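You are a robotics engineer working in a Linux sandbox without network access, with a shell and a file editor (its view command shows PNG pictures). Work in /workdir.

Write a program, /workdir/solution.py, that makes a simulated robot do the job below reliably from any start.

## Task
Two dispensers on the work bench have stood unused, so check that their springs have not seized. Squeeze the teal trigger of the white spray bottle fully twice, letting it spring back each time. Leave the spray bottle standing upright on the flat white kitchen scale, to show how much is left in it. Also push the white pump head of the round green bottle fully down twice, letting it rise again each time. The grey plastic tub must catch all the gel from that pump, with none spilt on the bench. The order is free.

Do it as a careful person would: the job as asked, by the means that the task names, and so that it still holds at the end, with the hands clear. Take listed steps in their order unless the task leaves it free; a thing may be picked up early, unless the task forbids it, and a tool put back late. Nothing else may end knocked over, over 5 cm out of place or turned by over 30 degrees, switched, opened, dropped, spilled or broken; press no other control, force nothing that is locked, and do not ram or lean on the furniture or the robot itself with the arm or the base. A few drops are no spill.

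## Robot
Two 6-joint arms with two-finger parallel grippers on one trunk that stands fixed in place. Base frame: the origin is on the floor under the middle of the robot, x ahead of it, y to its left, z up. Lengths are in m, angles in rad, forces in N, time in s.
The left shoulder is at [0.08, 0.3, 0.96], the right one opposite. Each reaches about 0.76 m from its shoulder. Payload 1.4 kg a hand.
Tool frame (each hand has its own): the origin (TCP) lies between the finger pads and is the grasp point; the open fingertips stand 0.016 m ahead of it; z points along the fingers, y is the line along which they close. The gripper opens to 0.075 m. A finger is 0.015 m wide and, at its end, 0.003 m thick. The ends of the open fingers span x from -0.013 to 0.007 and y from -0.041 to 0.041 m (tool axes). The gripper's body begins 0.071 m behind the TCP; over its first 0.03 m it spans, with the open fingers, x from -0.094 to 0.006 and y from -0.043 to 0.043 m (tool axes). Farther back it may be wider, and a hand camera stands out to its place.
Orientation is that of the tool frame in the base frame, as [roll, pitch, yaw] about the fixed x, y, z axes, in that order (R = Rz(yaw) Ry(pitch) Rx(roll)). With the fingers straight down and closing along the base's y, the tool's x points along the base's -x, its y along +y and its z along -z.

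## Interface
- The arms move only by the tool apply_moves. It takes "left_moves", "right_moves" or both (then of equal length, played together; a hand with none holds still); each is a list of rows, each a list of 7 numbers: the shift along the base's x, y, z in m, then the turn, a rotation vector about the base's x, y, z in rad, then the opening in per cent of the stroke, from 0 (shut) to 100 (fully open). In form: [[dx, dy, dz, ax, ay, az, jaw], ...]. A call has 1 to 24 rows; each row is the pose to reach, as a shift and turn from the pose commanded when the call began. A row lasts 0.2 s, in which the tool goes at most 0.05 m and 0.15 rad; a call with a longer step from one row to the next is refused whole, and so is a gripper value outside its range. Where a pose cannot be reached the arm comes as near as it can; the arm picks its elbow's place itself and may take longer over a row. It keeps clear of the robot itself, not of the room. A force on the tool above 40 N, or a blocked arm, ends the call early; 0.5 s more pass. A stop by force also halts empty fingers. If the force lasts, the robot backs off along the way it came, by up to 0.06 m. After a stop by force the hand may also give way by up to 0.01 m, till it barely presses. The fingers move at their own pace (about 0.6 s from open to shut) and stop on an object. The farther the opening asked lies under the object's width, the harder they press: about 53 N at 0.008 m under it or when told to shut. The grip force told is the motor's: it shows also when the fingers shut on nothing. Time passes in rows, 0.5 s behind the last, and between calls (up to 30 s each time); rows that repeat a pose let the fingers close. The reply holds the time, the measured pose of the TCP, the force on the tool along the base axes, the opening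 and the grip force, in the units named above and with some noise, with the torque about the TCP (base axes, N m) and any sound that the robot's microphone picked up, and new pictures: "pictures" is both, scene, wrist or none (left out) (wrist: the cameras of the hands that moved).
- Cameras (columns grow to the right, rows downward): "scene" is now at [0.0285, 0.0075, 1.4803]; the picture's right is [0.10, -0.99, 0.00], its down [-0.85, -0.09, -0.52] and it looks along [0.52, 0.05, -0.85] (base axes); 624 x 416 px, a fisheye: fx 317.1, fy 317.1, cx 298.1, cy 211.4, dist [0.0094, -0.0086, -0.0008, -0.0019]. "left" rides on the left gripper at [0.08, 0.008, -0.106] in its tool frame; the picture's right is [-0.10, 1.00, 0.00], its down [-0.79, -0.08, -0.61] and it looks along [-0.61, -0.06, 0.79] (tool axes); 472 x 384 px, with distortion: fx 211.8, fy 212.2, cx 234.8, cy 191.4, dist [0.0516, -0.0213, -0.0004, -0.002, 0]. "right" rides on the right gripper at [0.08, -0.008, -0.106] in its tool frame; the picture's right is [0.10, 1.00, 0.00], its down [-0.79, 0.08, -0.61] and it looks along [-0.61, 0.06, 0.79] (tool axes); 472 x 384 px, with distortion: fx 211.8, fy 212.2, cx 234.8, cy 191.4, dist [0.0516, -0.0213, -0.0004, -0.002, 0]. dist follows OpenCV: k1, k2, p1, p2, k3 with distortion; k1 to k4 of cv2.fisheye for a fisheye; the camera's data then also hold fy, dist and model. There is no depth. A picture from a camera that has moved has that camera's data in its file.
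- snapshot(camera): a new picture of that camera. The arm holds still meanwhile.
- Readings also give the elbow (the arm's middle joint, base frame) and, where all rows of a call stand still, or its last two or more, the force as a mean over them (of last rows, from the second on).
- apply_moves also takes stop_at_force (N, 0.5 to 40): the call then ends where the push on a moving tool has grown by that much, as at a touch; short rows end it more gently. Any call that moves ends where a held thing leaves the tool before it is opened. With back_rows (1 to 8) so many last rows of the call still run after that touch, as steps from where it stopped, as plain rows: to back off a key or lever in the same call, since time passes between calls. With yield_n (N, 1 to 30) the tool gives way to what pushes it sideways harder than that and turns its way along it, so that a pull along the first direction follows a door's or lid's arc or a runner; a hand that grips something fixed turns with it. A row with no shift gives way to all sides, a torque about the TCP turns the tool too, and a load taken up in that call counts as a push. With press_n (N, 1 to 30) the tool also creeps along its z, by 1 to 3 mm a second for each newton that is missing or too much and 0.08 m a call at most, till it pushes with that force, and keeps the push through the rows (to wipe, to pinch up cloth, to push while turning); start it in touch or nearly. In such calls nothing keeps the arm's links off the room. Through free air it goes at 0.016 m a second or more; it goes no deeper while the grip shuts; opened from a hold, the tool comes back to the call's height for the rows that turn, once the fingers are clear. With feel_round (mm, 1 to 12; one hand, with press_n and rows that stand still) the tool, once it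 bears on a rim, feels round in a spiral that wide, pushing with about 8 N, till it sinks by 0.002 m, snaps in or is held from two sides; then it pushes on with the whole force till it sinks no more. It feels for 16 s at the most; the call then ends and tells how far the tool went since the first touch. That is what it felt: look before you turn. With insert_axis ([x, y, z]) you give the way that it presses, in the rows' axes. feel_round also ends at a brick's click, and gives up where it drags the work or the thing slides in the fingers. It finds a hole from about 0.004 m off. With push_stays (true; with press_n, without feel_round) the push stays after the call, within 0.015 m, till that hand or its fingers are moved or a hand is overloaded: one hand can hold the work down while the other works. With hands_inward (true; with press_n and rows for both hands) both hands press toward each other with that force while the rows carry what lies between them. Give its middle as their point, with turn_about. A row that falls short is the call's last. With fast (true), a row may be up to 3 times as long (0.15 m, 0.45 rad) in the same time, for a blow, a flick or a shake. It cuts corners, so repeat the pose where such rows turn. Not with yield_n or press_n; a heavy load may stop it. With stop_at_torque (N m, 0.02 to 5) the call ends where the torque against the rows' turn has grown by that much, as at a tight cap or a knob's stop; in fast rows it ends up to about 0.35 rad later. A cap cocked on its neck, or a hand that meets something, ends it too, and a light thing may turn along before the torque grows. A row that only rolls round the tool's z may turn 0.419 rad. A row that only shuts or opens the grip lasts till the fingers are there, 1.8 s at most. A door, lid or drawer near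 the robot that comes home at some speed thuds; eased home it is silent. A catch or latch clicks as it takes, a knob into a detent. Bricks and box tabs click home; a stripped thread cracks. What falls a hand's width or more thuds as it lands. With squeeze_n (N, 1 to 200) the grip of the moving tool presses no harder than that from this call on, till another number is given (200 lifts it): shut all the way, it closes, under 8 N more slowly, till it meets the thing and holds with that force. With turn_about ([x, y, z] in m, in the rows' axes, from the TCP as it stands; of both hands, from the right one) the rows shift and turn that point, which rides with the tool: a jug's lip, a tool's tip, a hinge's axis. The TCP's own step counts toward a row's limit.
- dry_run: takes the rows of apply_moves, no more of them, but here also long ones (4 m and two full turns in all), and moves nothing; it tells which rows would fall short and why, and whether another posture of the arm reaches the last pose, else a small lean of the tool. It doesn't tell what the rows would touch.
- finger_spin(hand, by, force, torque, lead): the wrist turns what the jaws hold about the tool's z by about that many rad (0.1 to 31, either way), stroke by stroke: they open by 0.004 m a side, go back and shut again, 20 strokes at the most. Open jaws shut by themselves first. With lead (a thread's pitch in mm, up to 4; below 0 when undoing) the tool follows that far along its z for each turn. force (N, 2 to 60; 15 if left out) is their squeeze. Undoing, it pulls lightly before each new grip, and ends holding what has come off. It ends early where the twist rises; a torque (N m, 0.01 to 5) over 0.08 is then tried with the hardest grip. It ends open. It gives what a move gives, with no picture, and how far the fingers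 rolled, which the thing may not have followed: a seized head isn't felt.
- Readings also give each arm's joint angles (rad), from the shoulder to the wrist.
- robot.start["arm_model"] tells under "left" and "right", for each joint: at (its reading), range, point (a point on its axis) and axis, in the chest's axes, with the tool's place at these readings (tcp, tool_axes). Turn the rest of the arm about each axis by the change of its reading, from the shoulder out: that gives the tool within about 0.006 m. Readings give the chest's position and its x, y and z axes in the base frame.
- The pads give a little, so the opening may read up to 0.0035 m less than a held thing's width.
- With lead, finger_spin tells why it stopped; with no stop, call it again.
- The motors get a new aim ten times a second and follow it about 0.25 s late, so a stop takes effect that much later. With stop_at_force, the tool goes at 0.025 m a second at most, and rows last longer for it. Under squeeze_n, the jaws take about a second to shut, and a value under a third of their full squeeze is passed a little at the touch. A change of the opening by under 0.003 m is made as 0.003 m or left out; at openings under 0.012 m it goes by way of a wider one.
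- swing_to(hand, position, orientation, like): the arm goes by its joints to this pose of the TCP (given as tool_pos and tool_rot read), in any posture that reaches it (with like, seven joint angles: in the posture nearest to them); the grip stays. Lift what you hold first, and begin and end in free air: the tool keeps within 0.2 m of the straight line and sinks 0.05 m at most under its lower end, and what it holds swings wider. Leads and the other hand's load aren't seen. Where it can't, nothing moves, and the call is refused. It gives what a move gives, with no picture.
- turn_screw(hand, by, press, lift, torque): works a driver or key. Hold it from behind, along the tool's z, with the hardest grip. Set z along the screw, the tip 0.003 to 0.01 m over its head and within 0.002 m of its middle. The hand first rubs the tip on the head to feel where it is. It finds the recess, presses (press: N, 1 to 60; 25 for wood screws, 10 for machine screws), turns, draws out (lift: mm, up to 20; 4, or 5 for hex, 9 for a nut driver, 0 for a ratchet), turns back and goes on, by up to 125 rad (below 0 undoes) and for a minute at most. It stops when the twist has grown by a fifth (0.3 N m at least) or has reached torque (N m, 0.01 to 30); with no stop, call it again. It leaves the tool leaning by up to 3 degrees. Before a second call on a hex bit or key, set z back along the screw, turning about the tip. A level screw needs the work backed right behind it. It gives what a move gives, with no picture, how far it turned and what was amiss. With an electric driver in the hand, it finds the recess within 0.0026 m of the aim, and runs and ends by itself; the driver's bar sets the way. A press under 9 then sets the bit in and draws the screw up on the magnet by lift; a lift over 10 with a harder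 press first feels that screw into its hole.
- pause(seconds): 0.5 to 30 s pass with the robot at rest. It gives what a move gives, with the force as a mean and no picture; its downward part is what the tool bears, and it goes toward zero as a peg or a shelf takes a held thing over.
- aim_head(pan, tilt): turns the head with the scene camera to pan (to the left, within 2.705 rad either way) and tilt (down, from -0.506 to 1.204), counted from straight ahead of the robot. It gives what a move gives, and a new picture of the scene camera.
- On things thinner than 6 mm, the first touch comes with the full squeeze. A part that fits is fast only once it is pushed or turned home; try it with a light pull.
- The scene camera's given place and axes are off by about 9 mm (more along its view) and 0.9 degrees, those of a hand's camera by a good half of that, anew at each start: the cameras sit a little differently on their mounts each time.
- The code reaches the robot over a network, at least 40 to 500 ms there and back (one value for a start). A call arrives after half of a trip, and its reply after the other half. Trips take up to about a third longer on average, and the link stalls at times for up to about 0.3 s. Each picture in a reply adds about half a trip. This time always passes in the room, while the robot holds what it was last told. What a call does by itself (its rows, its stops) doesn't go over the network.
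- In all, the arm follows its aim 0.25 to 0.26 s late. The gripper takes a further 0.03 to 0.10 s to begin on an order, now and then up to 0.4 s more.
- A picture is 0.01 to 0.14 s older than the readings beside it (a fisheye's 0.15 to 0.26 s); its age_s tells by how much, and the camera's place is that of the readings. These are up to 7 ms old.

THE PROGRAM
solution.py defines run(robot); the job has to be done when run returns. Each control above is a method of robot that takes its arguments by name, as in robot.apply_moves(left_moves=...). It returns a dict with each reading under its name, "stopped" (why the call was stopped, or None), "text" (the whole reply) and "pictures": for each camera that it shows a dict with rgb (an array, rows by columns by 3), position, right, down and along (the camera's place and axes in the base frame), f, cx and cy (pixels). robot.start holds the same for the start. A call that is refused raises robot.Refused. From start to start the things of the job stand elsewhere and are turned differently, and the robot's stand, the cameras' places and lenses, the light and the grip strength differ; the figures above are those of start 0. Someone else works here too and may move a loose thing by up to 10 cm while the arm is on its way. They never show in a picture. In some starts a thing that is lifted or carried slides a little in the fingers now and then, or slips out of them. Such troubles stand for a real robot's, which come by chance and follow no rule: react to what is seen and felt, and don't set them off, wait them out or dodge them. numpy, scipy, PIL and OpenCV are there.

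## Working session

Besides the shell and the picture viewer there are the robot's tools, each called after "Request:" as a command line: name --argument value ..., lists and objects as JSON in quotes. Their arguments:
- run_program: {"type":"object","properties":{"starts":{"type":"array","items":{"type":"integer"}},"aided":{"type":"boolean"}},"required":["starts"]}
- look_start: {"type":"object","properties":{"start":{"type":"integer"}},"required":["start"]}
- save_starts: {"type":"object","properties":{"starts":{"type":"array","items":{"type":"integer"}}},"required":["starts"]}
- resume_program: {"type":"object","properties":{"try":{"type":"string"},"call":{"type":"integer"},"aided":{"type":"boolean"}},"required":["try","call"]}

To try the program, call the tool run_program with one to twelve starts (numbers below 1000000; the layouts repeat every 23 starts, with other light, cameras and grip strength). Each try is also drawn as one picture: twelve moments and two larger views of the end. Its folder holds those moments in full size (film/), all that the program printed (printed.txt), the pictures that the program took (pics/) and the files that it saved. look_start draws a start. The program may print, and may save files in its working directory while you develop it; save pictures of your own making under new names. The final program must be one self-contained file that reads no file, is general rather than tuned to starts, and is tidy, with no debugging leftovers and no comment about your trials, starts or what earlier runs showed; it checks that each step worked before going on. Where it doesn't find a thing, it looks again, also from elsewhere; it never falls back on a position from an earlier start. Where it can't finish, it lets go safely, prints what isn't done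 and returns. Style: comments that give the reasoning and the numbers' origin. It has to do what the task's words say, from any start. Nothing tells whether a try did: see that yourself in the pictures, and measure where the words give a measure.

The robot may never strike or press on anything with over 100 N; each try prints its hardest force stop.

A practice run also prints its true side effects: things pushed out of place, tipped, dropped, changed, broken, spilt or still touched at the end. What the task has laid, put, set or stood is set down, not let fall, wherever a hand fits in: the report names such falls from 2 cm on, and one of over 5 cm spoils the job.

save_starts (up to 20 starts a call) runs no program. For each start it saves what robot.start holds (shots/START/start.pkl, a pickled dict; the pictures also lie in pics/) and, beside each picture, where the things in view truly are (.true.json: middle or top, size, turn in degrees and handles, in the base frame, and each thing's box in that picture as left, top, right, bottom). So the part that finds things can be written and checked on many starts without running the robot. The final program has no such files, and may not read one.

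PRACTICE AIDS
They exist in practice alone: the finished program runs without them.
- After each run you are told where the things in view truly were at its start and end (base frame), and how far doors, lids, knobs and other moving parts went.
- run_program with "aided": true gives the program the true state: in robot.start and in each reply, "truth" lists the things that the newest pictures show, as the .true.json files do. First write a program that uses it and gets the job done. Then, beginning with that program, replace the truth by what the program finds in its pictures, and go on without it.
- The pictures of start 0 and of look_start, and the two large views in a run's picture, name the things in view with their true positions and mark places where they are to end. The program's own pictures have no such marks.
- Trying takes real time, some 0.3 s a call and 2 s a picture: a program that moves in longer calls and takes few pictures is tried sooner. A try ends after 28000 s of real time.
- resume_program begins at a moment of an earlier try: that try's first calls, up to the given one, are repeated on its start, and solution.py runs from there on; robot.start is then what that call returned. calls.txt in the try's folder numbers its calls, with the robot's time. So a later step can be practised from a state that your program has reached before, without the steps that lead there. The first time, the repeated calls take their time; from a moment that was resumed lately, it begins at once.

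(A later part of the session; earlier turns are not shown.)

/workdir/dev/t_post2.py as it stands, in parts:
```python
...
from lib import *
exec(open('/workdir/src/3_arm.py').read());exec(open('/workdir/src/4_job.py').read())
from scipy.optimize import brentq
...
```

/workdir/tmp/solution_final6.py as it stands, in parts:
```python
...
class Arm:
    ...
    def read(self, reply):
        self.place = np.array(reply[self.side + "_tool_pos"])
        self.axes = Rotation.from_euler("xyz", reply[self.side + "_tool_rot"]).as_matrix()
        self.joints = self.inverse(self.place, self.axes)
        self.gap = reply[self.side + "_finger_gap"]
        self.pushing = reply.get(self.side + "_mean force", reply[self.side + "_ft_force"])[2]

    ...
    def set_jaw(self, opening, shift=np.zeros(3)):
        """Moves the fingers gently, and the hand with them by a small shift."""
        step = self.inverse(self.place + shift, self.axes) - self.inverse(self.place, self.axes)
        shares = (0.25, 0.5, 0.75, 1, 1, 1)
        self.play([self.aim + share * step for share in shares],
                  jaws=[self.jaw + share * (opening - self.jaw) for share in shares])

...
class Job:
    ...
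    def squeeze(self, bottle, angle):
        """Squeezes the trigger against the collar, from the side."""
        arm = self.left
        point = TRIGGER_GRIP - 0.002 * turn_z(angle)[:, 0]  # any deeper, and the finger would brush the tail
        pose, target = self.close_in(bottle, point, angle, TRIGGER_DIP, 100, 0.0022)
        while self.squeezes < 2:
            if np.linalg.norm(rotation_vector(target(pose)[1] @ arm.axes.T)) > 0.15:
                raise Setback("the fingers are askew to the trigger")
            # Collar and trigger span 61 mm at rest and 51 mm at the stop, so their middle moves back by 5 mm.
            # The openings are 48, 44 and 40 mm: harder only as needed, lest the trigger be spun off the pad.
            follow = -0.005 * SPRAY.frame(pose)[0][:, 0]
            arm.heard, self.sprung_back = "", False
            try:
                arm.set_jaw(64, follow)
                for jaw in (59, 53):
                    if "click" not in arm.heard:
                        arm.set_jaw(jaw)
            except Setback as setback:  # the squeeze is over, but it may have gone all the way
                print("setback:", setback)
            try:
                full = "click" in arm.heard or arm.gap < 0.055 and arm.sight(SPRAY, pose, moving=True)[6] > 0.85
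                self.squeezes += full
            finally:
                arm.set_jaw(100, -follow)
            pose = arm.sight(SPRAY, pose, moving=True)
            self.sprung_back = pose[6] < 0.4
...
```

```bash
cd /workdir && cat src/0_head.py && cat src/3_*.py
```

```text
"""Pump the gel bottle twice, stand the spray bottle on the scale and squeeze its trigger twice.

Every thing is a small solid model whose outline is fitted to the pictures. The scene camera finds
the things to about a centimetre. The arms' readings are off by as much again, so each contact is
made from the hand's own camera, which sees the thing and the fingers in the same picture.
Lengths are in m and angles in rad, except in the models, which are drawn in mm.
"""
from itertools import islice

import cv2
import numpy as np
from scipy.ndimage import gaussian_filter1d
from scipy.spatial import ConvexHull
from scipy.spatial.transform import Rotation

UP = np.array([0.0, 0.0, 1.0])
LEVEL = np.array([[0.0, 0, 1], [0, 1, 0], [-1, 0, 0]])  # tool axes: fingers ahead, camera underneath


class Setback(Exception):
    """A step did not go as it should; the hand withdraws and the things are looked for anew."""


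def turn(vector):
    return Rotation.from_rotvec(vector).as_matrix()


def turn_y(angle):
    return turn([0, angle, 0])


def turn_z(angle):
    return turn([0, 0, angle])


def rotation_vector(matrix):
    return Rotation.from_matrix(matrix).as_rotvec()


def pointing(heading, dip=0.0, roll=0.0):
    """Tool axes for fingers that point along a heading, dipped below level and rolled."""
    return turn_z(heading) @ turn_y(dip) @ LEVEL @ turn_z(roll)


def wrap(angle):
    return (angle + np.pi) % (2 * np.pi) - np.pi


def ramp(value, low, high):
    return np.clip((value - low) / (high - low), 0, 1)


# ---------------------------------------------------------------- the arms

# Links and joint ranges as in robot.start["arm_model"]: swing, shoulder, elbow, wrist bend, yaw, roll.
UPPER, FORE, WRIST, CROOK = 0.264, 0.2523, 0.074, 0.2405
TOOL = np.array([0.044, 0, 0.1664])  # from the wrist to the TCP, in tool axes
LOW = np.array([-1.5, -1.536, 0.035, -1.536, -1.536, -2.059])
HIGH = np.array([1.5, 2.059, 3.054, 1.536, 1.536, 2.059])
STIFFNESS = np.array([80, 80, 80, 10, 10, 10.0])  # N m per rad, from the joints' lag under a known push
FRICTION = np.array([3.5, 7, 7, 7, 6, 3.5]) / 1000  # rad by which each joint stops short


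class Arm:
    """One arm, steered by its joints.

    The joints are springs, so a load or a push is made by aiming each joint past its goal by just
    the angle that it will give way. `aim` is what was last commanded, `joints` what was reached.
    """

    def __init__(self, robot, side):
        self.robot, self.side = robot, side
        self.outward = 1 if side == "left" else -1
        self.shoulder = np.array([0.06, 0.3 * self.outward, 0.96])
        self.jaw, self.load, self.parked, self.heard = 100, 0.0, True, ""
        self.read(robot.start)
        self.forget()
        view = View(robot.start["pictures"][side])
        self.camera = self.axes.T @ view.axes, self.axes.T @ (view.eye - self.place)
        self.mount, self.mount_match = np.zeros(3), 0.0

    def forward(self, joints):
        swing, shoulder, elbow, bend, yaw, roll = joints
        fore, dip = shoulder + elbow - CROOK, shoulder + elbow + bend - np.pi / 2
        out = 0.02 + UPPER * np.sin(shoulder) + FORE * np.sin(fore) + WRIST * np.cos(dip)
        up = UPPER * np.cos(shoulder) + FORE * np.cos(fore) - WRIST * np.sin(dip)
        axes = turn_z(swing) @ turn_y(dip) @ turn_z(yaw) @ LEVEL @ turn_z(roll)
        return self.shoulder + turn_z(swing) @ [out, 0, up] + axes @ TOOL, axes

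    def inverse(self, place, axes):
        x, y, z = place - axes @ TOOL - self.shoulder
        swing = np.arctan2(y, x)
        along = turn_z(-swing) @ axes[:, 2]
        yaw, dip = np.arcsin(np.clip(along[1], -1, 1)), np.arctan2(-along[2], along[0])
        out, up = np.hypot(x, y) - 0.02 - WRIST * np.cos(dip), z + WRIST * np.sin(dip)
        fold = np.arccos(np.clip((out ** 2 + up ** 2 - UPPER ** 2 - FORE ** 2) / (2 * UPPER * FORE), -1, 1))
        shoulder = np.arctan2(out, up) - np.arctan2(FORE * np.sin(fold), UPPER + FORE * np.cos(fold))
        rest = (turn_z(swing) @ turn_y(dip) @ turn_z(yaw) @ LEVEL).T @ axes
        bend = dip + np.pi / 2 - shoulder - fold - CROOK
        return np.array([swing, shoulder, fold + CROOK, bend, yaw, np.arctan2(rest[1, 0], rest[0, 0])])

    def room(self, place, axes):
        """The angle left to the nearest joint limit, or to an all but straight elbow."""
        joints = self.inverse(place, axes)
        return min((joints - LOW).min(), (HIGH - joints).min(), joints[2] - CROOK - 0.3)

    def eased(self, place, axes):
        """The pose with the hand turned about the vertical by as little as leaves the joints room."""
        turns = [turn_z(angle) @ axes for angle in sorted(np.arange(-0.6, 0.61, 0.05), key=abs)]
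        return place, max(turns, key=lambda turned: min(self.room(place, turned), 0.18))

    def crosswise(self, place):
        """The heading at which a level hand lies 1.2 rad across the forearm, pointing inward.

        The wrist bears about 1.7 N m. Across the forearm a load's lever on it is 0.13 m, not 0.24 m.
        """
        x, y = (place - self.shoulder)[:2]
        return np.arctan2(y, x) + self.outward * (np.arcsin(TOOL[2] * np.sin(1.2) / np.hypot(x, y)) - 1.2)

    def give(self, joints):
        """How far each joint gives way for each newton that the hand bears upward."""
        height = self.forward(joints)[0][2]
        return np.array([self.forward(joints + step)[0][2] - height for step in 1e-5 * np.eye(6)]) / 1e-5 / STIFFNESS

    def lag(self):
        """How far the tool stands from where the command would bring it in free air."""
        return np.linalg.norm(self.forward(self.aim - self.bias)[0] - self.place)

    def spare(self, torque):
        """How much harder the hand may push down within this torque of the shoulder, and the wrist's 30 N."""
        lever = -self.give(self.joints)[1] * STIFFNESS[1]
        return min(torque / lever, 30) - self.pushing

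    def read(self, reply):
        self.place = np.array(reply[self.side + "_tool_pos"])
        self.axes = Rotation.from_euler("xyz", reply[self.side + "_tool_rot"]).as_matrix()
        self.joints = self.inverse(self.place, self.axes)
        self.gap = reply[self.side + "_finger_gap"]
        self.pushing = reply.get(self.side + "_mean force", reply[self.side + "_ft_force"])[2]

    def forget(self):
        """Takes the place of the arm for the commanded one, as the robot does after a stop."""
        self.aim, self.bias = self.joints.copy(), np.zeros(6)

    def play(self, aims, pace=0.03, jaws=None):
        """Commands these joint angles in turn, the tool going at most `pace` a row.

        `jaws` gives an opening for each aim; the last one stays.
        """
        path, openings, self.parked = [self.aim], [], False
        for aim, jaw in zip(np.clip(aims, LOW + 0.01, HIGH - 0.01), jaws or [self.jaw] * len(aims)):
            (p0, r0), (p1, r1) = self.forward(path[-1]), self.forward(aim)
            swept = max(np.linalg.norm(rotation_vector(r1 @ r0.T)), np.abs(aim - path[-1]).max())
            count = int(np.ceil(max(np.linalg.norm(p1 - p0) / pace, swept / 0.1, 1)))
            path += list(np.linspace(path[-1], aim, count + 1)[1:])
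            openings += [jaw] * count
        self.jaw = openings[-1]
        for first in range(0, len(openings), 24):
            (p0, r0), *poses = map(self.forward, path[first:first + 25])
            rows = [[*map(float, p - p0), *map(float, rotation_vector(r @ r0.T)), jaw]
                    for (p, r), jaw in zip(poses, openings[first:])]
            reply = self.robot.apply_moves(**{self.side + "_moves": rows})
            self.read(reply)
            self.heard += str(reply.get("heard", ""))
            if reply["stopped"]:
                self.forget()
                raise Setback(f"the {self.side} arm was stopped: {reply['stopped']}")
            self.aim = path[first + len(rows)]

    def follow(self, poses, pace=0.03):
        """Moves through free air, and learns from what is left over at the end."""
        aims, goal = [], self.joints
        for pose in poses:
            last, goal = goal, self.inverse(*pose)
            aims.append(goal + self.bias + FRICTION * np.tanh((goal - last) / 0.004) + self.load * self.give(goal))
        self.play(aims, pace)
        error = goal - self.joints
        if self.load:
            give = self.give(goal)
            extra = (poses[-1][0][2] - self.place[2]) / (give ** 2 @ STIFFNESS)
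            self.load = np.clip(self.load + 0.8 * extra, 1, 14)
            error -= extra * give
        self.bias += 0.6 * error / max(1, np.abs(error).max() / 0.06)  # a large one may be an obstacle's doing

    def reach(self, place, axes, pace=0.03, way=()):
        """Goes to a pose, by way of others, and once more corrects what friction has left."""
        if self.room(place, axes) < -0.1:
            raise Setback(f"a place is out of the {self.side} arm's reach")
        self.follow([*way, (place, axes)], pace)
        if np.linalg.norm(self.place - place) > 0.0015:
            self.follow([(place, axes)], pace)

    def relax(self):
        """Stops pushing or pulling: commands the place where the arm is."""
        self.load = 0.0
        self.play([self.joints + self.bias], pace=0.015)

    def set_jaw(self, opening, shift=np.zeros(3)):
        """Moves the fingers gently, and the hand with them by a small shift."""
        step = self.inverse(self.place + shift, self.axes) - self.inverse(self.place, self.axes)
        shares = (0.25, 0.5, 0.75, 1, 1, 1)
        self.play([self.aim + share * step for share in shares],
                  jaws=[self.jaw + share * (opening - self.jaw) for share in shares])

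    def look(self):
        """A picture of the hand's camera, placed rightly with respect to the fingers."""
        view = View(self.robot.snapshot(camera=self.side)["pictures"][self.side])
        self.axes = view.axes @ self.camera[0].T
        self.place = view.eye - self.axes @ self.camera[1]
        view.eye -= self.axes @ self.mount
        view.screens = [(part, self.axes, self.place) for part in fingers(self.gap).parts + [PALM]]
        return view

    def calibrate(self):
        """Finds how far the camera sits off its stated place (about 5 mm) from the fingers' outline."""
        view = self.look()
        view.eye, view.axes = self.axes.T @ (view.eye - self.place) + self.mount, self.axes.T @ view.axes
        view.screens = [(PALM, np.eye(3), 0.02 * UP)]  # also over the fingers' roots, which are no plain wedges
        pose, match = track(view, fingers(self.gap), np.zeros(7), [0.005] * 3 + [0] * 4, 36)
        if match > max(self.mount_match, 0.5):
            self.mount, self.mount_match = pose[:3], match

    def sight(self, model, prior, first=False, moving=False):
        """The thing's pose as this hand sees it, in the frame of this arm's readings."""
        view = self.look()
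        wide = [0.02, 0.02, 0.02, 0.1, 0.06, 0.06, moving]
        if first:  # the scene camera and these readings may be 5 cm and 7 degrees apart, more than one fit pulls in
            steps = 0.035 * np.eye(7)[:3]
            pose, match = best(track(view, model, prior + step, wide, 56) for step in (0, *steps, *-steps))
        else:
            pose, match = track(view, model, prior, [0.005, 0.005, 0.005, 0.06, 0.015, 0.015, moving], 24)
        freed, freed_match = track(view, model, pose, wide, 24)
        if freed_match > match + 0.08:  # the thing is not where it was
            pose, match = freed, freed_match
        if match < 0.4:  # white on white, about half of the outline still shows
            raise Setback(f"the {self.side} hand does not see the {model.name} where it was")
        return pose

    def solids(self):
        """Rough shapes of hand and arm, for what they hide from the scene camera."""
        swing, shoulder = self.joints[:2]
        elbow = self.shoulder + turn_z(swing) @ [0.02 + UPPER * np.sin(shoulder), 0, UPPER * np.cos(shoulder)]
        wrist = self.place - self.axes @ TOOL
        bend = wrist - WRIST * turn_z(swing) @ turn_y(self.joints[1:4].sum() - np.pi / 2)[:, 0]
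        ball = np.array(rings((-45, 25), (0, 50), (45, 25), count=8))
        chain = self.shoulder, elbow, bend, wrist, wrist + 0.06 * self.axes[:, 2]
        links = [Part("arm", np.vstack([ball + 1000 * a, ball + 1000 * b])) for a, b in zip(chain, chain[1:])]
        return ([(part, np.eye(3), np.zeros(3)) for part in links]
                + [(part, self.axes, self.place) for part in fingers(self.gap).parts + [PALM]])
```

```bash
cd /workdir && cat dev/stages.py && cat sum.py && cat dev/depths.py && ls runs | tail -3 && ls runs/067* | head -30
```

```text
_read=Arm.read
def read(self,reply):
    _read(self,reply);self.grip=reply[self.side+'_grasp_force']
Arm.read=read
PLAN=[(64,60,56),(64,60,56),(62,58),(60,)]
def squeeze(self,bottle,angle):
    arm=self.left
    point=TRIGGER_GRIP-0.002*turn_z(angle)[:,0]
    pose,target=self.close_in(bottle,point,angle,TRIGGER_DIP,100,0.0022)
    while self.squeezes<len(PLAN):
        follow=-0.005*SPRAY.frame(pose)[0][:,0];arm.heard='';out=[]
        y0=TRUTH['spray bottle']['yaw'];skew=np.degrees(rotation_vector(target(pose)[1]@arm.axes.T))[2]
        try:
            for k,jaw in enumerate(PLAN[self.squeezes]):
                arm.set_jaw(jaw,follow*(k==0));g=arm.gap;f=arm.grip
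                try: t=arm.sight(SPRAY,pose,moving=True)[6]
                except Setback: t=-9
                out.append('%d: gap %.1f F %.0f %s seen %.2f true %.1f dyaw %.0f'%(jaw,1000*g,f,'C' if 'click' in arm.heard else '-',t,TRUTH['spray bottle trigger']['now'],TRUTH['spray bottle']['yaw']-y0));arm.heard=''
        except Setback as e: out.append('STOP '+str(e)[30:80])
        print('skew %2.0f |'%skew,' | '.join(out));self.squeezes+=1
        arm.set_jaw(100,-follow)
        pose=arm.sight(SPRAY,pose,moving=True)
        if self.squeezes<len(PLAN): pose=self.line_up(arm,SPRAY,np.r_[pose[:6],0],target,0.0022)
Job.squeeze=squeeze
def _run(robot):
    job = Job(robot)
    for arm in (job.left, job.right):
        job.attempt(lambda: job.prepare(arm), arm)
    for _ in range(6):
        if job.squeezes<2: job.attempt(job.spray_step, job.left)
import sys,re,glob
# one short block per run: setbacks, pump depths, grips, loads, weak matches
for pat in sys.argv[1:]:
  for d in sorted(glob.glob(f'/workdir/runs/{pat}*')):
    T=open(d+'/trace.txt').read().split('\n');out=[];low={}
    pump=[];prev=False;last=''
    for l in T:
        m=re.search(r'sight (\w+) *\[([^\]]*)\]',l)
        if m:
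            v=max(map(float,m[2].split()));low[m[1]]=min(low.get(m[1],1),v)
            if m[1]=='pump':
                t=re.search(r'trav (\S+?)(?:/(\S+))? .*lag (\S+)',l) or re.search(r' (\S+)\]() tcp.*lag (\S+)',l)
                if t and float(t[3])>.09: pump.append('%s/%s@%s'%(t[1][:4],t[2],t[3][2:]))
                elif pump and pump[-1]!='|': pump.append('|')
        elif 'SETBACK' in l or 'SOUND' in l or 'INJECTED' in l or 'spray MISSING' in l or 'forget' in l and int(l.split()[0])>0: out.append('\n   !! '+' '.join(l.split())+'\n')
        elif 'closed in' in l: out.append('in(%s,%s)'%tuple(re.search(r'angle (\S+) heading (\S+)',l).groups()))
        elif ' jaw ' in l and ('down' in l or not 'jaw 100' in l and not 'jaw 66' in l): out.append('gap'+' '.join(l.split()[5:]))
        elif "'turned'" in l: out.append('T'+re.search(r'turned.: (?:np.float64.)?([-.0-9]+)',l)[1][:5])
        elif 'carried' in l and 'load 0.0' not in l: out.append('L'+re.search(r'load (\S+)',l)[1])
        elif 'sunk' in l: out.append('s'+l.split()[-1])
        elif 'set down' in l: out.append('DOWN'+last)
        elif 'ranged' in l:
            last=re.sub(r'[ .]+',' ',re.search(r'pan (\[[^\]]*\])',l)[1])
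            if prev and out[-1:]!=[last]: out.append(last)
            prev=False
        elif 'returned' in l: prev=True
    print(d.split('/')[-1],'calls',T[-2].split()[0],'low',low,'|',open(d+'/printed.txt').read().strip().split('\n')[-1][:100]);print('  pump',' '.join(pump));print('  ',' '.join(out))
import re,glob,pickle,sys,numpy as np
out=[];err=[]
for d in sorted(sum((glob.glob(f'/workdir/runs/{p}*') for p in sys.argv[1:]),[])):
    try: T=open(d+'/trace.txt').read().split('\n');L=pickle.load(open(d+'/log.pkl','rb'))
    except Exception: continue
    F={e['n']:e['res'].get('right_mean force',e['res']['right_ft_force'])[2] for e in L if e['kind']=='move' and e['hand']=='right'}
    cur=[]
    for l in T+['']:
        m=re.search(r'^ *(\d+) .*sight pump.*trav (\S+?)/(\S+) .*lag (\S+)',l)
        if m and float(m[4])>.03 and float(m[3])>.05: cur.append((float(m[2]),float(m[3]),float(m[4]),F.get(int(m[1])-1,0)));err.append((float(m[3]),float(m[2])-float(m[3])))
        elif cur and (m or not l or 'SETBACK' in l): out.append((d.split('/')[-1],cur));cur=[]
for n,c in sorted(out,key=lambda x:x[1][0][1]): print('%-13s'%n,' '.join('%.2f/%.2f@%3.0f,%4.1fN'%(a,b,1000*l,f) for a,b,l,f in c))
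e=np.array(err)
for lo,hi in((0,.6),(.6,.85),(.85,.995),(.995,2)):
    s=e[(e[:,0]>=lo)&(e[:,0]<hi),1]
    if len(s): print(lo,hi,len(s),'err mean %.3f sd %.3f min %.2f max %.2f'%(s.mean(),s.std(),s.min(),s.max()))
067_start522
067_start523
067_start524
runs/067_start489:
calls.txt
film
film.png
log.pkl
pics
printed.txt
solution.py
trace.txt

runs/067_start518:
calls.txt
film
film.png
log.pkl
pics
printed.txt
solution.py
trace.txt

runs/067_start519:
calls.txt
film
film.png
log.pkl
pics
printed.txt
solution.py
trace.txt
```

```bash
cd /workdir && for d in runs/067*; do echo $d; cat $d/printed.txt; done
```

```text
runs/067_start489
skew -0 | 64: gap 50.6 F 28 C seen 1.04 true 20.0 dyaw 0 | 60: gap 49.4 F 33 - seen 1.12 true 20.0 dyaw 1 | 56: gap 48.8 F 58 - seen 1.12 true 20.0 dyaw 2
skew -0 | 64: gap 50.8 F 27 C seen 1.03 true 20.0 dyaw 0 | 60: gap 50.0 F 36 - seen 1.06 true 20.0 dyaw 0 | 56: gap 48.6 F 52 - seen 1.03 true 20.0 dyaw 1
skew -1 | 62: gap 49.6 F 30 C seen 1.08 true 20.0 dyaw 0 | 58: gap 49.4 F 48 - seen 1.03 true 20.0 dyaw 0
skew  1 | 60: gap 49.0 F 36 C seen 1.04 true 20.0 dyaw 2
runs/067_start518
skew  0 | 64: gap 49.6 F 17 C seen 1.00 true 19.2 dyaw -2 | 60: gap 48.5 F 34 - seen 1.02 true 20.0 dyaw -2 | 56: gap 47.4 F 53 - seen 1.15 true 20.0 dyaw -3
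skew  0 | 64: gap 50.0 F 18 C seen 0.98 true 19.9 dyaw -2 | 60: gap 49.6 F 35 - seen 0.99 true 20.0 dyaw -2 | 56: gap 48.1 F 54 - seen 1.98 true 20.0 dyaw -3
skew  0 | 62: gap 48.8 F 21 C seen 0.97 true 20.0 dyaw -2 | 58: gap 48.1 F 33 - seen 1.00 true 20.0 dyaw -2
skew  0 | 60: gap 48.1 F 28 C seen 0.97 true 20.0 dyaw -2
runs/067_start519
skew -0 | 64: gap 52.5 F 36 C seen 1.10 true 20.0 dyaw 0 | 60: gap 52.2 F 58 - seen 1.11 true 20.0 dyaw -1 | 56: gap 52.2 F 58 - seen 1.10 true 20.0 dyaw -1
skew  0 | 64: gap 52.2 F 31 C seen 1.09 true 20.0 dyaw -1 | 60: gap 52.0 F 60 - seen 1.08 true 20.0 dyaw -1 | 56: gap 52.0 F 60 - seen 1.08 true 20.0 dyaw -1
skew -0 | 62: gap 52.5 F 43 C seen 1.11 true 20.0 dyaw 0 | 58: gap 52.4 F 59 - seen 1.11 true 20.0 dyaw 0
skew -0 | 60: gap 51.2 F 48 C seen 1.11 true 20.0 dyaw -1
runs/067_start520
skew  0 | 64: gap 52.5 F 40 C seen 1.07 true 20.0 dyaw 0 | 60: gap 52.5 F 50 - seen 1.07 true 20.0 dyaw 0 | 56: gap 52.5 F 50 - seen 1.07 true 20.0 dyaw 0
skew  0 | 64: gap 52.2 F 31 C seen 1.08 true 20.0 dyaw 0 | 60: gap 52.2 F 50 - seen 1.07 true 20.0 dyaw 0 | 56: gap 52.2 F 50 - seen 1.07 true 20.0 dyaw 0
skew -0 | 62: gap 52.2 F 50 C seen 1.07 true 20.0 dyaw -2 | 58: gap 52.2 F 49 - seen 1.07 true 20.0 dyaw -2
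skew -1 | 60: gap 52.2 F 50 C seen 1.09 true 20.0 dyaw 0
runs/067_start521
skew  1 | 64: gap 50.0 F 16 C seen 1.11 true 20.0 dyaw 1 | 60: gap 49.3 F 28 - seen 1.12 true 20.0 dyaw 1 | 56: gap 47.9 F 49 - seen 1.13 true 20.0 dyaw 3
skew -0 | 64: gap 52.2 F 32 C seen 1.11 true 20.0 dyaw -1 | 60: gap 52.0 F 52 - seen 1.10 true 20.0 dyaw -1 | 56: gap 52.0 F 52 - seen 1.10 true 20.0 dyaw -1
skew -0 | 62: gap 52.1 F 41 C seen 1.10 true 20.0 dyaw -1 | 58: gap 52.0 F 53 - seen 1.10 true 20.0 dyaw -1
skew  0 | 60: gap 52.2 F 45 C seen 1.10 true 20.0 dyaw 0
runs/067_start522
skew -2 | 64: gap 50.6 F 17 C seen 1.04 true 19.8 dyaw -1 | 60: gap 50.2 F 32 - seen 1.07 true 20.0 dyaw -1 | 56: gap 49.3 F 51 - seen 1.97 true 20.0 dyaw -2
skew -1 | 64: gap 52.2 F 33 C seen 1.04 true 20.0 dyaw 1 | 60: gap 51.8 F 53 - seen 1.04 true 20.0 dyaw 1 | 56: gap 51.8 F 54 - seen 1.04 true 20.0 dyaw 1
skew -0 | 62: gap 49.9 F 28 C seen 1.05 true 20.0 dyaw 0 | 58: gap 49.3 F 42 - seen 1.07 true 20.0 dyaw 0
skew -0 | 60: gap 51.2 F 48 C seen 1.06 true 20.0 dyaw 0
runs/067_start523
skew  1 | 64: gap 50.6 F 21 C seen 1.09 true 20.0 dyaw 0 | 60: gap 50.2 F 41 - seen 1.09 true 20.0 dyaw 0 | 56: gap 49.9 F 51 - seen 1.09 true 20.0 dyaw 0
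skew  0 | 64: gap 52.2 F 30 C seen 1.07 true 20.0 dyaw -1 | 60: gap 51.8 F 51 - seen 1.07 true 20.0 dyaw -1 | 56: gap 51.8 F 52 - seen 1.07 true 20.0 dyaw -1
skew -0 | 62: gap 52.2 F 52 C seen 1.07 true 20.0 dyaw -1 | 58: gap 52.2 F 51 - seen 1.07 true 20.0 dyaw -1
skew -0 | 60: gap 51.8 F 51 C seen 1.08 true 20.0 dyaw -1
runs/067_start524
skew  0 | 64: gap 49.6 F 17 C seen 1.04 true 20.0 dyaw 2 | 60: gap 49.3 F 34 - seen 1.04 true 20.0 dyaw 2 | 56: gap 48.7 F 55 - seen 1.05 true 20.0 dyaw 2
skew -0 | 64: gap 50.8 F 28 C seen 1.02 true 20.0 dyaw 0 | 60: gap 49.9 F 46 - seen 1.04 true 20.0 dyaw 1 | 56: gap 49.6 F 57 - seen 1.04 true 20.0 dyaw 1
skew -0 | 62: gap 50.2 F 31 C seen 1.01 true 20.0 dyaw 0 | 58: gap 49.0 F 56 - seen 1.06 true 20.0 dyaw 1
skew -0 | 60: gap 52.1 F 56 C seen 1.00 true 20.0 dyaw -1
```

```bash
cd /workdir && python - <<'EOF'
p='src/4_job.py'
s=open(p).read()
old=s[s.index("            # The openings are 48, 44 and 40 mm"):s.index("            follow = -0.005")]
s=s.replace(old,"            # The openings go from 48 to 39 mm: harder only as needed, lest the trigger be spun off the pad.\n")
old=s[s.index("                for jaw in (59, 53):"):s.index("            except Setback as setback:  # the squeeze is over")]
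s=s.replace(old,'''                for jaw in (60, 56, 52):  # the click comes a degree or two before the stop, so one stage follows it
                    clicked = "click" in arm.heard
                    arm.set_jaw(jaw)
                    if clicked:
                        break
''')
open(p,'w').write(s)
EOF
sh build.sh && awk 'length>120' solution.py && diff tmp/solution_final6.py solution.py; cp solution.py tmp/solution_final7.py; rm -rf tmp/src_068; cp -r src tmp/src_068; cat src/1_models.py src/2_vision.py
```

```text
1020c1020
<             # The openings are 48, 44 and 40 mm: harder only as needed, lest the trigger be spun off the pad.
---
>             # The openings go from 48 to 39 mm: harder only as needed, lest the trigger be spun off the pad.
1025,1027c1025,1029
<                 for jaw in (59, 53):
<                     if "click" not in arm.heard:
<                         arm.set_jaw(jaw)
---
>                 for jaw in (60, 56, 52):  # the click comes a degree or two before the stop, so one stage follows it
>                     clicked = "click" in arm.heard
>                     arm.set_jaw(jaw)
>                     if clicked:
>                         break
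# ---------------------------------------------------------------- shapes of the things

class Part:
    """A convex solid of one colour, given by points in mm."""

    def __init__(self, colour, points, moves=False):
        hull = ConvexHull(np.array(points, float) / 1000)
        self.colour, self.moves = colour, moves
        self.corners = hull.points[hull.vertices]
        self.planes = np.unique(hull.equations.round(7), axis=0)

    def entry(self, eye, rays):
        """How far along each ray it enters the solid; infinite where it misses."""
        slope = rays @ self.planes[:, :3].T
        slope[np.abs(slope) < 1e-9] = 1e-9
        cut = -(self.planes[:, :3] @ eye + self.planes[:, 3]) / slope
        enter = np.where(slope < 0, cut, 0).max(1)
        leave = np.where(slope > 0, cut, np.inf).min(1)
        return np.where(enter < leave, enter, np.inf)


def rings(*sections, power=2.0, at=(0, 0), count=20):
    """Level ovals (height, half length[, half width]); a power over 2 makes them boxier."""
    angle = np.arange(count) * 2 * np.pi / count
    x, y = (np.sign(v) * np.abs(v) ** (2 / power) for v in (np.cos(angle), np.sin(angle)))
    return [(at[0] + s[1] * u, at[1] + s[-1] * v, s[0]) for s in sections for u, v in zip(x, y)]


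def slab(half_width, *profile):
    """A side profile of (x, z) corners, drawn out to both sides."""
    return [(x, side * half_width, z) for x, z in profile for side in (-1, 1)]


def plates(radius, *sections):
    """Level rectangles (height, half length, half width) with rounded corners."""
    return [(i * (a - radius + radius * np.cos(t)), j * (b - radius + radius * np.sin(t)), height)
            for height, a, b in sections for i in (-1, 1) for j in (-1, 1) for t in np.linspace(0, np.pi / 2, 5)]


class Model:
    """Parts that make a thing. Its pose is [x, y, z of the anchor, yaw, lean about x, about y, travel].

    The anchor lies on the upright axis, `height` above the foot. `joint` gives the moving parts' turn
    and shift for a travel, from 0 at rest to 1 at the stop.
    """

    def __init__(self, name, parts, height=0.0, joint=None):
        self.name, self.parts, self.height, self.joint = name, parts, height, joint

    def frame(self, pose):
        """Axes of the thing and the place of its foot."""
        axes = turn([pose[4], pose[5], 0]) @ turn_z(pose[3])
        return axes, pose[:3] - self.height * axes[:, 2]

    def frames(self, pose):
        axes, foot = self.frame(pose)
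        twist, shift = self.joint(pose[6]) if self.joint else (np.eye(3), np.zeros(3))
        return (axes, foot), (axes @ twist, foot + axes @ shift)

    def solids(self, pose):
        frames = self.frames(pose)
        return [(part, *frames[part.moves]) for part in self.parts]

    def locate(self, pose, points, moving):
        fixed, moved = (points @ axes.T + origin for axes, origin in self.frames(pose))
        return np.where(moving[:, None], moved, fixed)


def trigger_swing(travel):
    """The trigger swings 20 degrees about a pin in the head."""
    twist, pin = turn_y(np.radians(20) * travel), np.array([0.032, 0, 0.248])
    return twist, pin - twist @ pin


def pump_stroke(travel):
    """The pump head sinks by 13 mm."""
    return np.eye(3), -0.013 * travel * UP


def fingers(gap):
    """The two wedge-shaped fingers in the tool frame, as (x, y beyond the opening, z)."""
    tip = [(6.3, 0.5, 15.5), (6.3, 3.4, 15.5), (-4, 0.5, 15.5), (-10.3, 0.5, 10)]
    kink = [(7, 0.5, -12), (7, 7.5, -12), (-26.8, 0.5, -12)]
    root = [(7, 0.5, -52), (7, 24.2, -52), (-58, 0.5, -52)]
    return Model("fingers", [Part("black", [(x, side * (500 * gap + y), z) for x, y, z in points])
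                             for side in (-1, 1) for points in (tip + kink, kink + root)])


# The sizes were measured from the things' outlines. x runs toward the nozzle or spout, and on the
# scale away from its display.
PALM = Part("palm", slab(75, (7, -60), (7, -110), (-90, -110), (-90, -60)))
SPRAY = Model("spray bottle", [
    Part("white", rings((0, 46.6, 24.5), (8, 53, 28), (86, 54.2, 28.8), (106.4, 53.1, 28.8), power=2.3)),
    Part("white", rings((106.4, 53.1, 28.8), (125, 43.3, 24.5), (145, 33.3, 19.8), power=2.3)),  # shoulder
    Part("white", rings((145, 33.3, 19.8), power=2.3) + rings((165, 22.5, 20.2), (183, 13.4, 14.5))),
    Part("white", rings((183, 13.6), (209.5, 13.6))),  # neck
    Part("teal", rings((209.5, 15.5), (228, 15.5))),  # collar
    Part("teal", rings((228, 10), (240, 10))),
    Part("white", slab(11.5, (-39.5, 231.8), (-33.7, 226.8), (-14.5, 240), (-14.5, 269), (-19, 269), (-30.7, 262))),
    Part("white", slab(11.5, (-14.5, 240), (9.2, 240), (43.5, 250.8), (43.5, 270.3), (-14.5, 269))),
    Part("teal", slab(7.3, (43.5, 253.5), (56.8, 253.5), (56.8, 267.1), (43.5, 267.1))),  # nozzle
    Part("teal", slab(6.4, (33.5, 243), (39.9, 243), (45.7, 221), (40.6, 221)), moves=True),  # trigger
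    Part("teal", slab(6.4, (40.6, 221), (45.7, 221), (43, 203), (38.8, 203)), moves=True),
], height=0.215, joint=trigger_swing)
PUMP = Model("pump bottle", [
    Part("green", rings((0, 44), (4, 47), (104.8, 47), (111, 43.8), (129.4, 15.9), count=28)),
    Part("green", rings((129.4, 15.9), (141, 15.9))),  # collar
    Part("white", rings((141, 5.2), (168.7, 5.2), count=12), moves=True),  # stem
    Part("white", rings((168.7, 16.7), (181.3, 16.7), (185, 11.6)), moves=True),  # head
    Part("white", slab(2.5, (16.7, 173.2), (16.7, 178.2), (115.5, 173.4), (115.5, 178.4)), moves=True),  # spout
    Part("white", rings((163, 2), (176, 2), at=(113, 0), count=8), moves=True),
], height=0.140, joint=pump_stroke)
SCALE = Model("scale", [Part("white", plates(16, (14, 109, 84.5), (18, 109, 84.5)))], height=0.018)
TUB = Model("tub", [Part("grey", plates(28, (0, 149, 169), (100, 153, 174)))], height=0.100)


# ---------------------------------------------------------------- finding the things in pictures

def balanced(rgb):
    """A picture without its camera's colour cast, which can turn white to beige.

    What is brightest in blue is white here: walls, ceiling, paper, the bottle. Wood is not.
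    """
    pixels = rgb[rgb.max(2) < 250] + 1  # overexposed ones have lost their colour
    white = pixels[pixels[:, 2] >= np.percentile(pixels[:, 2], 90)]
    cast = np.median(white / white.mean(1, keepdims=True), axis=0)
    return np.minimum(rgb / cast, 255 / cast.max())  # overexposed ones stay white


class View:
    """A picture with its camera, and a map from 0 to 1 for each colour of the models."""

    def __init__(self, picture):
        self.rgb = balanced(picture["rgb"].astype(np.float32))
        self.eye = np.array(picture["position"], float)
        self.axes = Rotation.from_matrix(np.array([picture[k] for k in ("right", "down", "along")]).T).as_matrix()
        self.lens = np.array([[picture["f"], 0, picture["cx"]], [0, picture["fy"], picture["cy"]], [0, 0, 1]])
        self.dist = np.array(picture["dist"], float)
        self.fisheye = picture["model"] == "fisheye"
        if self.fisheye:  # the scene always holds something white, which sets the exposure right
            self.rgb *= 235 / np.percentile(self.rgb.max(2), 98)
        self.screens = []  # solids that may hide the thing looked for
        # Ratios of the channels hold under changing light; soft limits allow for tinted shade.
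        r, g, b = cv2.split(cv2.GaussianBlur(self.rgb, (0, 0), 0.7))
        top, low = np.maximum(np.maximum(r, g), b), np.minimum(np.minimum(r, g), b)
        plain = 1 - ramp((top - low) / (top + 10), 0.14, 0.28)
        self.maps = {
            "teal": ramp((np.minimum(g, b) - r - 0.5 * np.abs(g - b)) / (top + 15), 0.08, 0.30),
            "green": ramp((g - np.maximum(r, b)) / (g + 15), 0.05, 0.18),
            "white": plain * (ramp(top, 90, 190) if self.fisheye else ramp(top, 30, 150)),  # hands shade it
            "grey": plain * ramp(top, 40, 70),
            "black": 1 - ramp(top, 50, 130)}

    def project(self, points):
        x, y, z = np.moveaxis((points - self.eye) @ self.axes, -1, 0)
        k = self.dist
        if self.fisheye:
            off = np.hypot(x, y) + 1e-12
            angle = np.arctan2(off, z)
            gain = angle * np.polyval([k[3], k[2], k[1], k[0], 1], angle ** 2) / off
            u, v = x * gain, y * gain
        else:
            x, y = x / np.maximum(z, 1e-3), y / np.maximum(z, 1e-3)
            square = np.minimum(x * x + y * y, 3)  # beyond the picture the polynomial folds back
            gain = np.polyval([k[4], k[1], k[0], 1], square)
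            u = x * gain + 2 * k[2] * x * y + k[3] * (square + 2 * x * x)
            v = y * gain + 2 * k[3] * x * y + k[2] * (square + 2 * y * y)
        return np.stack([u, v], -1) * self.lens.diagonal()[:2] + self.lens[:2, 2]

    def rays(self, pixels):
        undistort = cv2.fisheye.undistortPoints if self.fisheye else cv2.undistortPoints
        flat = undistort(np.array(pixels, float).reshape(-1, 1, 2), self.lens, self.dist).reshape(-1, 2)
        return np.c_[flat, np.ones(len(flat))] @ self.axes.T

    def first_hit(self, solids, pixels):
        """For each pixel the index of the nearest solid, or -1."""
        rays = self.rays(pixels)
        depth = np.array([part.entry((self.eye - origin) @ axes, rays @ axes) for part, axes, origin in solids])
        return np.where(np.isfinite(depth.min(0)), depth.argmin(0), -1)


def sample(image, pixels):
    pixels = pixels.astype(np.float32)
    return cv2.remap(image, pixels[..., 0], pixels[..., 1], cv2.INTER_LINEAR, borderMode=cv2.BORDER_REPLICATE)


class Outline:
    """Points about 3 px apart where a model in a pose would show a change of colour."""

    def __init__(self, view, model, pose):
        solids = model.solids(pose)
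        rims = [(index, *self.rim(view, *solid)) for index, solid in enumerate(solids)
                if ((solid[0].corners @ solid[1].T + solid[2] - view.eye) @ view.axes[:, 2]).min() > 0.01]
        self.count = 0
        if not rims:
            return
        owner = np.concatenate([np.full(len(rim[1]), rim[0]) for rim in rims])
        points, pixels, normals = (np.concatenate([rim[k] for rim in rims]) for k in (1, 2, 3))
        everything = solids + view.screens
        colours = np.array([part.colour for part, _, _ in everything] + ["background"])
        probes = np.vstack([pixels + distance * normals for distance in (-0.7, 0.7, 2.5)])
        inner, outer, beyond = view.first_hit(everything, probes).reshape(3, -1)
        keep = (inner == owner) & (colours[outer] != colours[owner]) & (colours[beyond] != colours[owner])
        keep &= (beyond < len(solids)) & ((pixels > 4) & (pixels < np.array(view.rgb.shape[1::-1]) - 5)).all(1)
        self.points, self.pixels, self.normals = points[keep], pixels[keep], normals[keep]
        self.colour = colours[owner[keep]]
        self.moving = np.array([part.moves for part in model.parts])[owner[keep]]
        self.weight = np.where(self.colour == "teal", 3.0, 1.0)  # teal stands out against any background
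        self.count = len(self.points)

    @staticmethod
    def rim(view, part, axes, origin):
        """Points on one part's silhouette, their pixels and their outward normals."""
        seen = (part.corners @ axes.T + origin - view.eye) @ view.axes
        order = cv2.convexHull((seen[:, :2] / seen[:, 2:]).astype(np.float32), returnPoints=False).ravel()
        ring = part.corners[np.r_[order, order[0]]]
        length = np.r_[0, np.cumsum(np.linalg.norm(np.diff(view.project(ring @ axes.T + origin), axis=0), axis=1))]
        at = np.linspace(0, length[-1], int(np.clip(length[-1] / 3, 4, 120)), endpoint=False) + 1
        here, ahead = (np.stack([np.interp(s % length[-1], length, c) for c in ring.T], 1) for s in (at, at + 0.1))
        pixels = view.project(here @ axes.T + origin)
        along = view.project(ahead @ axes.T + origin) - pixels
        return here, pixels, along[:, ::-1] * [1, -1] / (np.linalg.norm(along, axis=1, keepdims=True) + 1e-12)

    def colour_at(self, view, offsets):
        places = self.pixels[:, None] + offsets
        values = np.zeros(places.shape[:2], np.float32)
        for colour in set(self.colour):
            rows = self.colour == colour
            values[rows] = sample(view.maps[colour], places[rows])
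        return values

    def contrast(self, view, shifts):
        """For each shift, how much more of each part's colour lies inside the outline than outside."""
        step = (2 if view.fisheye else 3) * self.normals[:, None]
        inside, outside = self.colour_at(view, shifts - step), self.colour_at(view, shifts + step)
        return self.weight @ (inside - outside) / self.weight.sum()

    def edges(self, view, reach):
        """Distance along each normal to the likeliest edge within reach (px), and the trust in it."""
        steps = np.arange(-reach - 2, reach + 2.1, 0.5)
        across = steps[None, :, None] * self.normals[:, None]
        along = (self.normals[:, ::-1] * [1, -1])[:, None]
        profile = sum(sample(view.rgb, self.pixels[:, None] + across + side * along) for side in (-1, 0, 1)) / 3
        slope = 2 * np.linalg.norm(gaussian_filter1d(profile, 1.3, axis=1, order=1), axis=2)
        own = self.colour_at(view, across)
        # An edge counts most where the part's colour ends; white on white still counts a little.
        gate = 0.15 * own[:, :-8] + np.clip(own[:, :-8] - own[:, 8:], 0, 1)
        before, slope, after, steps = slope[:, 3:-5], slope[:, 4:-4], slope[:, 5:-3], steps[4:-4]
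        merit = np.sqrt(slope * gate) * ((slope >= before) & (slope > after))
        peak = np.arange(self.count), (merit * np.exp(-0.5 * (steps / reach) ** 2)).argmax(1)
        bend = np.maximum(2 * slope[peak] - before[peak] - after[peak], 1e-6)
        offset = steps[peak[1]] + 0.25 * np.clip((after[peak] - before[peak]) / bend, -1, 1)
        return offset, ramp(merit[peak], 0.4, 3.0)


def refine(view, model, pose, prior, spread):
    """Robust least squares of the outline to the edges, held near the prior by its spread (0: fixed).

    Returns the pose and the match: the share of the outline that lies on a clear edge.
    """
    pose, spread = np.array(pose, float), np.array(spread, float)
    free = np.flatnonzero(spread)
    for reach in (5, 4, 3, 2, 2) if view.fisheye else (12, 10, 8, 6, 4, 3, 2, 2):
        line = Outline(view, model, pose)
        if line.count < 30:
            return pose, 0.0
        offset, trust = line.edges(view, reach)
        nudged = (model.locate(pose + 1e-3 * spread * (np.arange(7) == k), line.points, line.moving) for k in free)
        rate = np.stack([((view.project(points) - line.pixels) * line.normals).sum(1) / 1e-3 for points in nudged], 1)
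        pull, step = (prior - pose)[free] / spread[free], np.zeros(len(free))
        for width in (1.0, 0.6, 0.35, 0.25):
            # Neighbouring points err together, so each counts for a third.
            weight = 0.3 * line.weight * trust / (1 + ((offset - rate @ step) / (width * reach)) ** 2) ** 2
            normal = rate.T @ (weight[:, None] * rate) + np.eye(len(free))
            step = np.linalg.solve(normal, rate.T @ (weight * offset) + pull)
        pose[free] += step * spread[free]
    on_edge = np.minimum(2 * trust, 1) * (np.abs(offset - rate @ step) < 1)
    # Under the hand, shade and glints hide much of the teal, so there it counts like the rest.
    return pose, np.average(on_edge, weights=line.weight if view.fisheye else None)


def slide(view, model, pose, radius):
    """Moves a pose across the picture, by up to radius px, to its best contrast. Returns both."""
    line = Outline(view, model, pose)
    if line.count < 30:
        return pose, -1.0
    steps = np.arange(-radius, radius + 1, 2)
    shifts = np.stack(np.meshgrid(steps, steps), -1).reshape(1, -1, 2)
    contrast = line.contrast(view, shifts)
    ray = view.rays(view.project(pose[:3]) + shifts[0, contrast.argmax()])[0]
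    return np.r_[view.eye + ray * np.linalg.norm(pose[:3] - view.eye) / np.linalg.norm(ray), pose[3:]], contrast.max()


def best(fits):
    """The (pose, match) with the highest match."""
    return max(fits, key=lambda fit: fit[1], default=(None, -1.0))


def track(view, model, prior, spread, radius):
    """Fits a model at or near a prior pose. A moving part is tried at both ends and half way."""
    travels = (0, 0.5, 1) if spread[6] else (prior[6],)
    guesses = [prior] + [slide(view, model, np.r_[prior[:6], travel], radius)[0] for travel in travels]
    return best(refine(view, model, guess, prior, spread) for guess in guesses)


def search(view, model, base, colour, size, likely):
    """Looks over the whole bench for a model that stands at the height `base`, in a pose that is `likely`.

    The spots that hold most of its telling colour over about `size` are tried in every turn.
    """
    height, cell = base + model.height, 0.005
    x, y = np.meshgrid(np.arange(0.28, 0.90, cell), np.arange(-0.65, 0.65, cell))
    seen = view.project(np.stack([x, y, np.full_like(x, height)], -1))
    inside = ((seen > 0) & (seen < view.rgb.shape[1::-1])).all(-1)
    plan = cv2.GaussianBlur(sample(view.maps[colour], seen) * inside, (0, 0), size / 3 / cell)
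    guesses, radius = [], int(max(24, 170 * size))  # a spot may lie half a size off, at about 340 px a metre
    for _ in range(4):
        spot = np.unravel_index(plan.argmax(), plan.shape)
        plan[np.hypot(x - x[spot], y - y[spot]) < max(size / 2, 0.04)] = 0
        for yaw in np.radians(np.arange(0, 360, 15)):
            pose, _ = slide(view, model, np.array([x[spot], y[spot], height, yaw, 0, 0, 0]), radius)
            pose[:3] = view.eye + (pose[:3] - view.eye) * (height - view.eye[2]) / (pose[2] - view.eye[2])
            guesses.append(slide(view, model, pose, 4))
    guesses.sort(key=lambda guess: -guess[1])

    def fitted(pose):  # in two passes, as one pulls in only a few pixels
        # The camera's own error (9 mm, 0.9 degrees) shows as a wrong height and lean.
        prior, spread = np.r_[pose[:2], height, pose[3:]], [0.03, 0.03, 0.012, 0.3, 0.02, 0.02, 0]
        return refine(view, model, refine(view, model, pose, prior, spread)[0], prior, spread)

    fits = (fitted(pose) for pose, _ in guesses[:30])
    return best(islice((fit for fit in fits if likely(fit[0])), 6))
```

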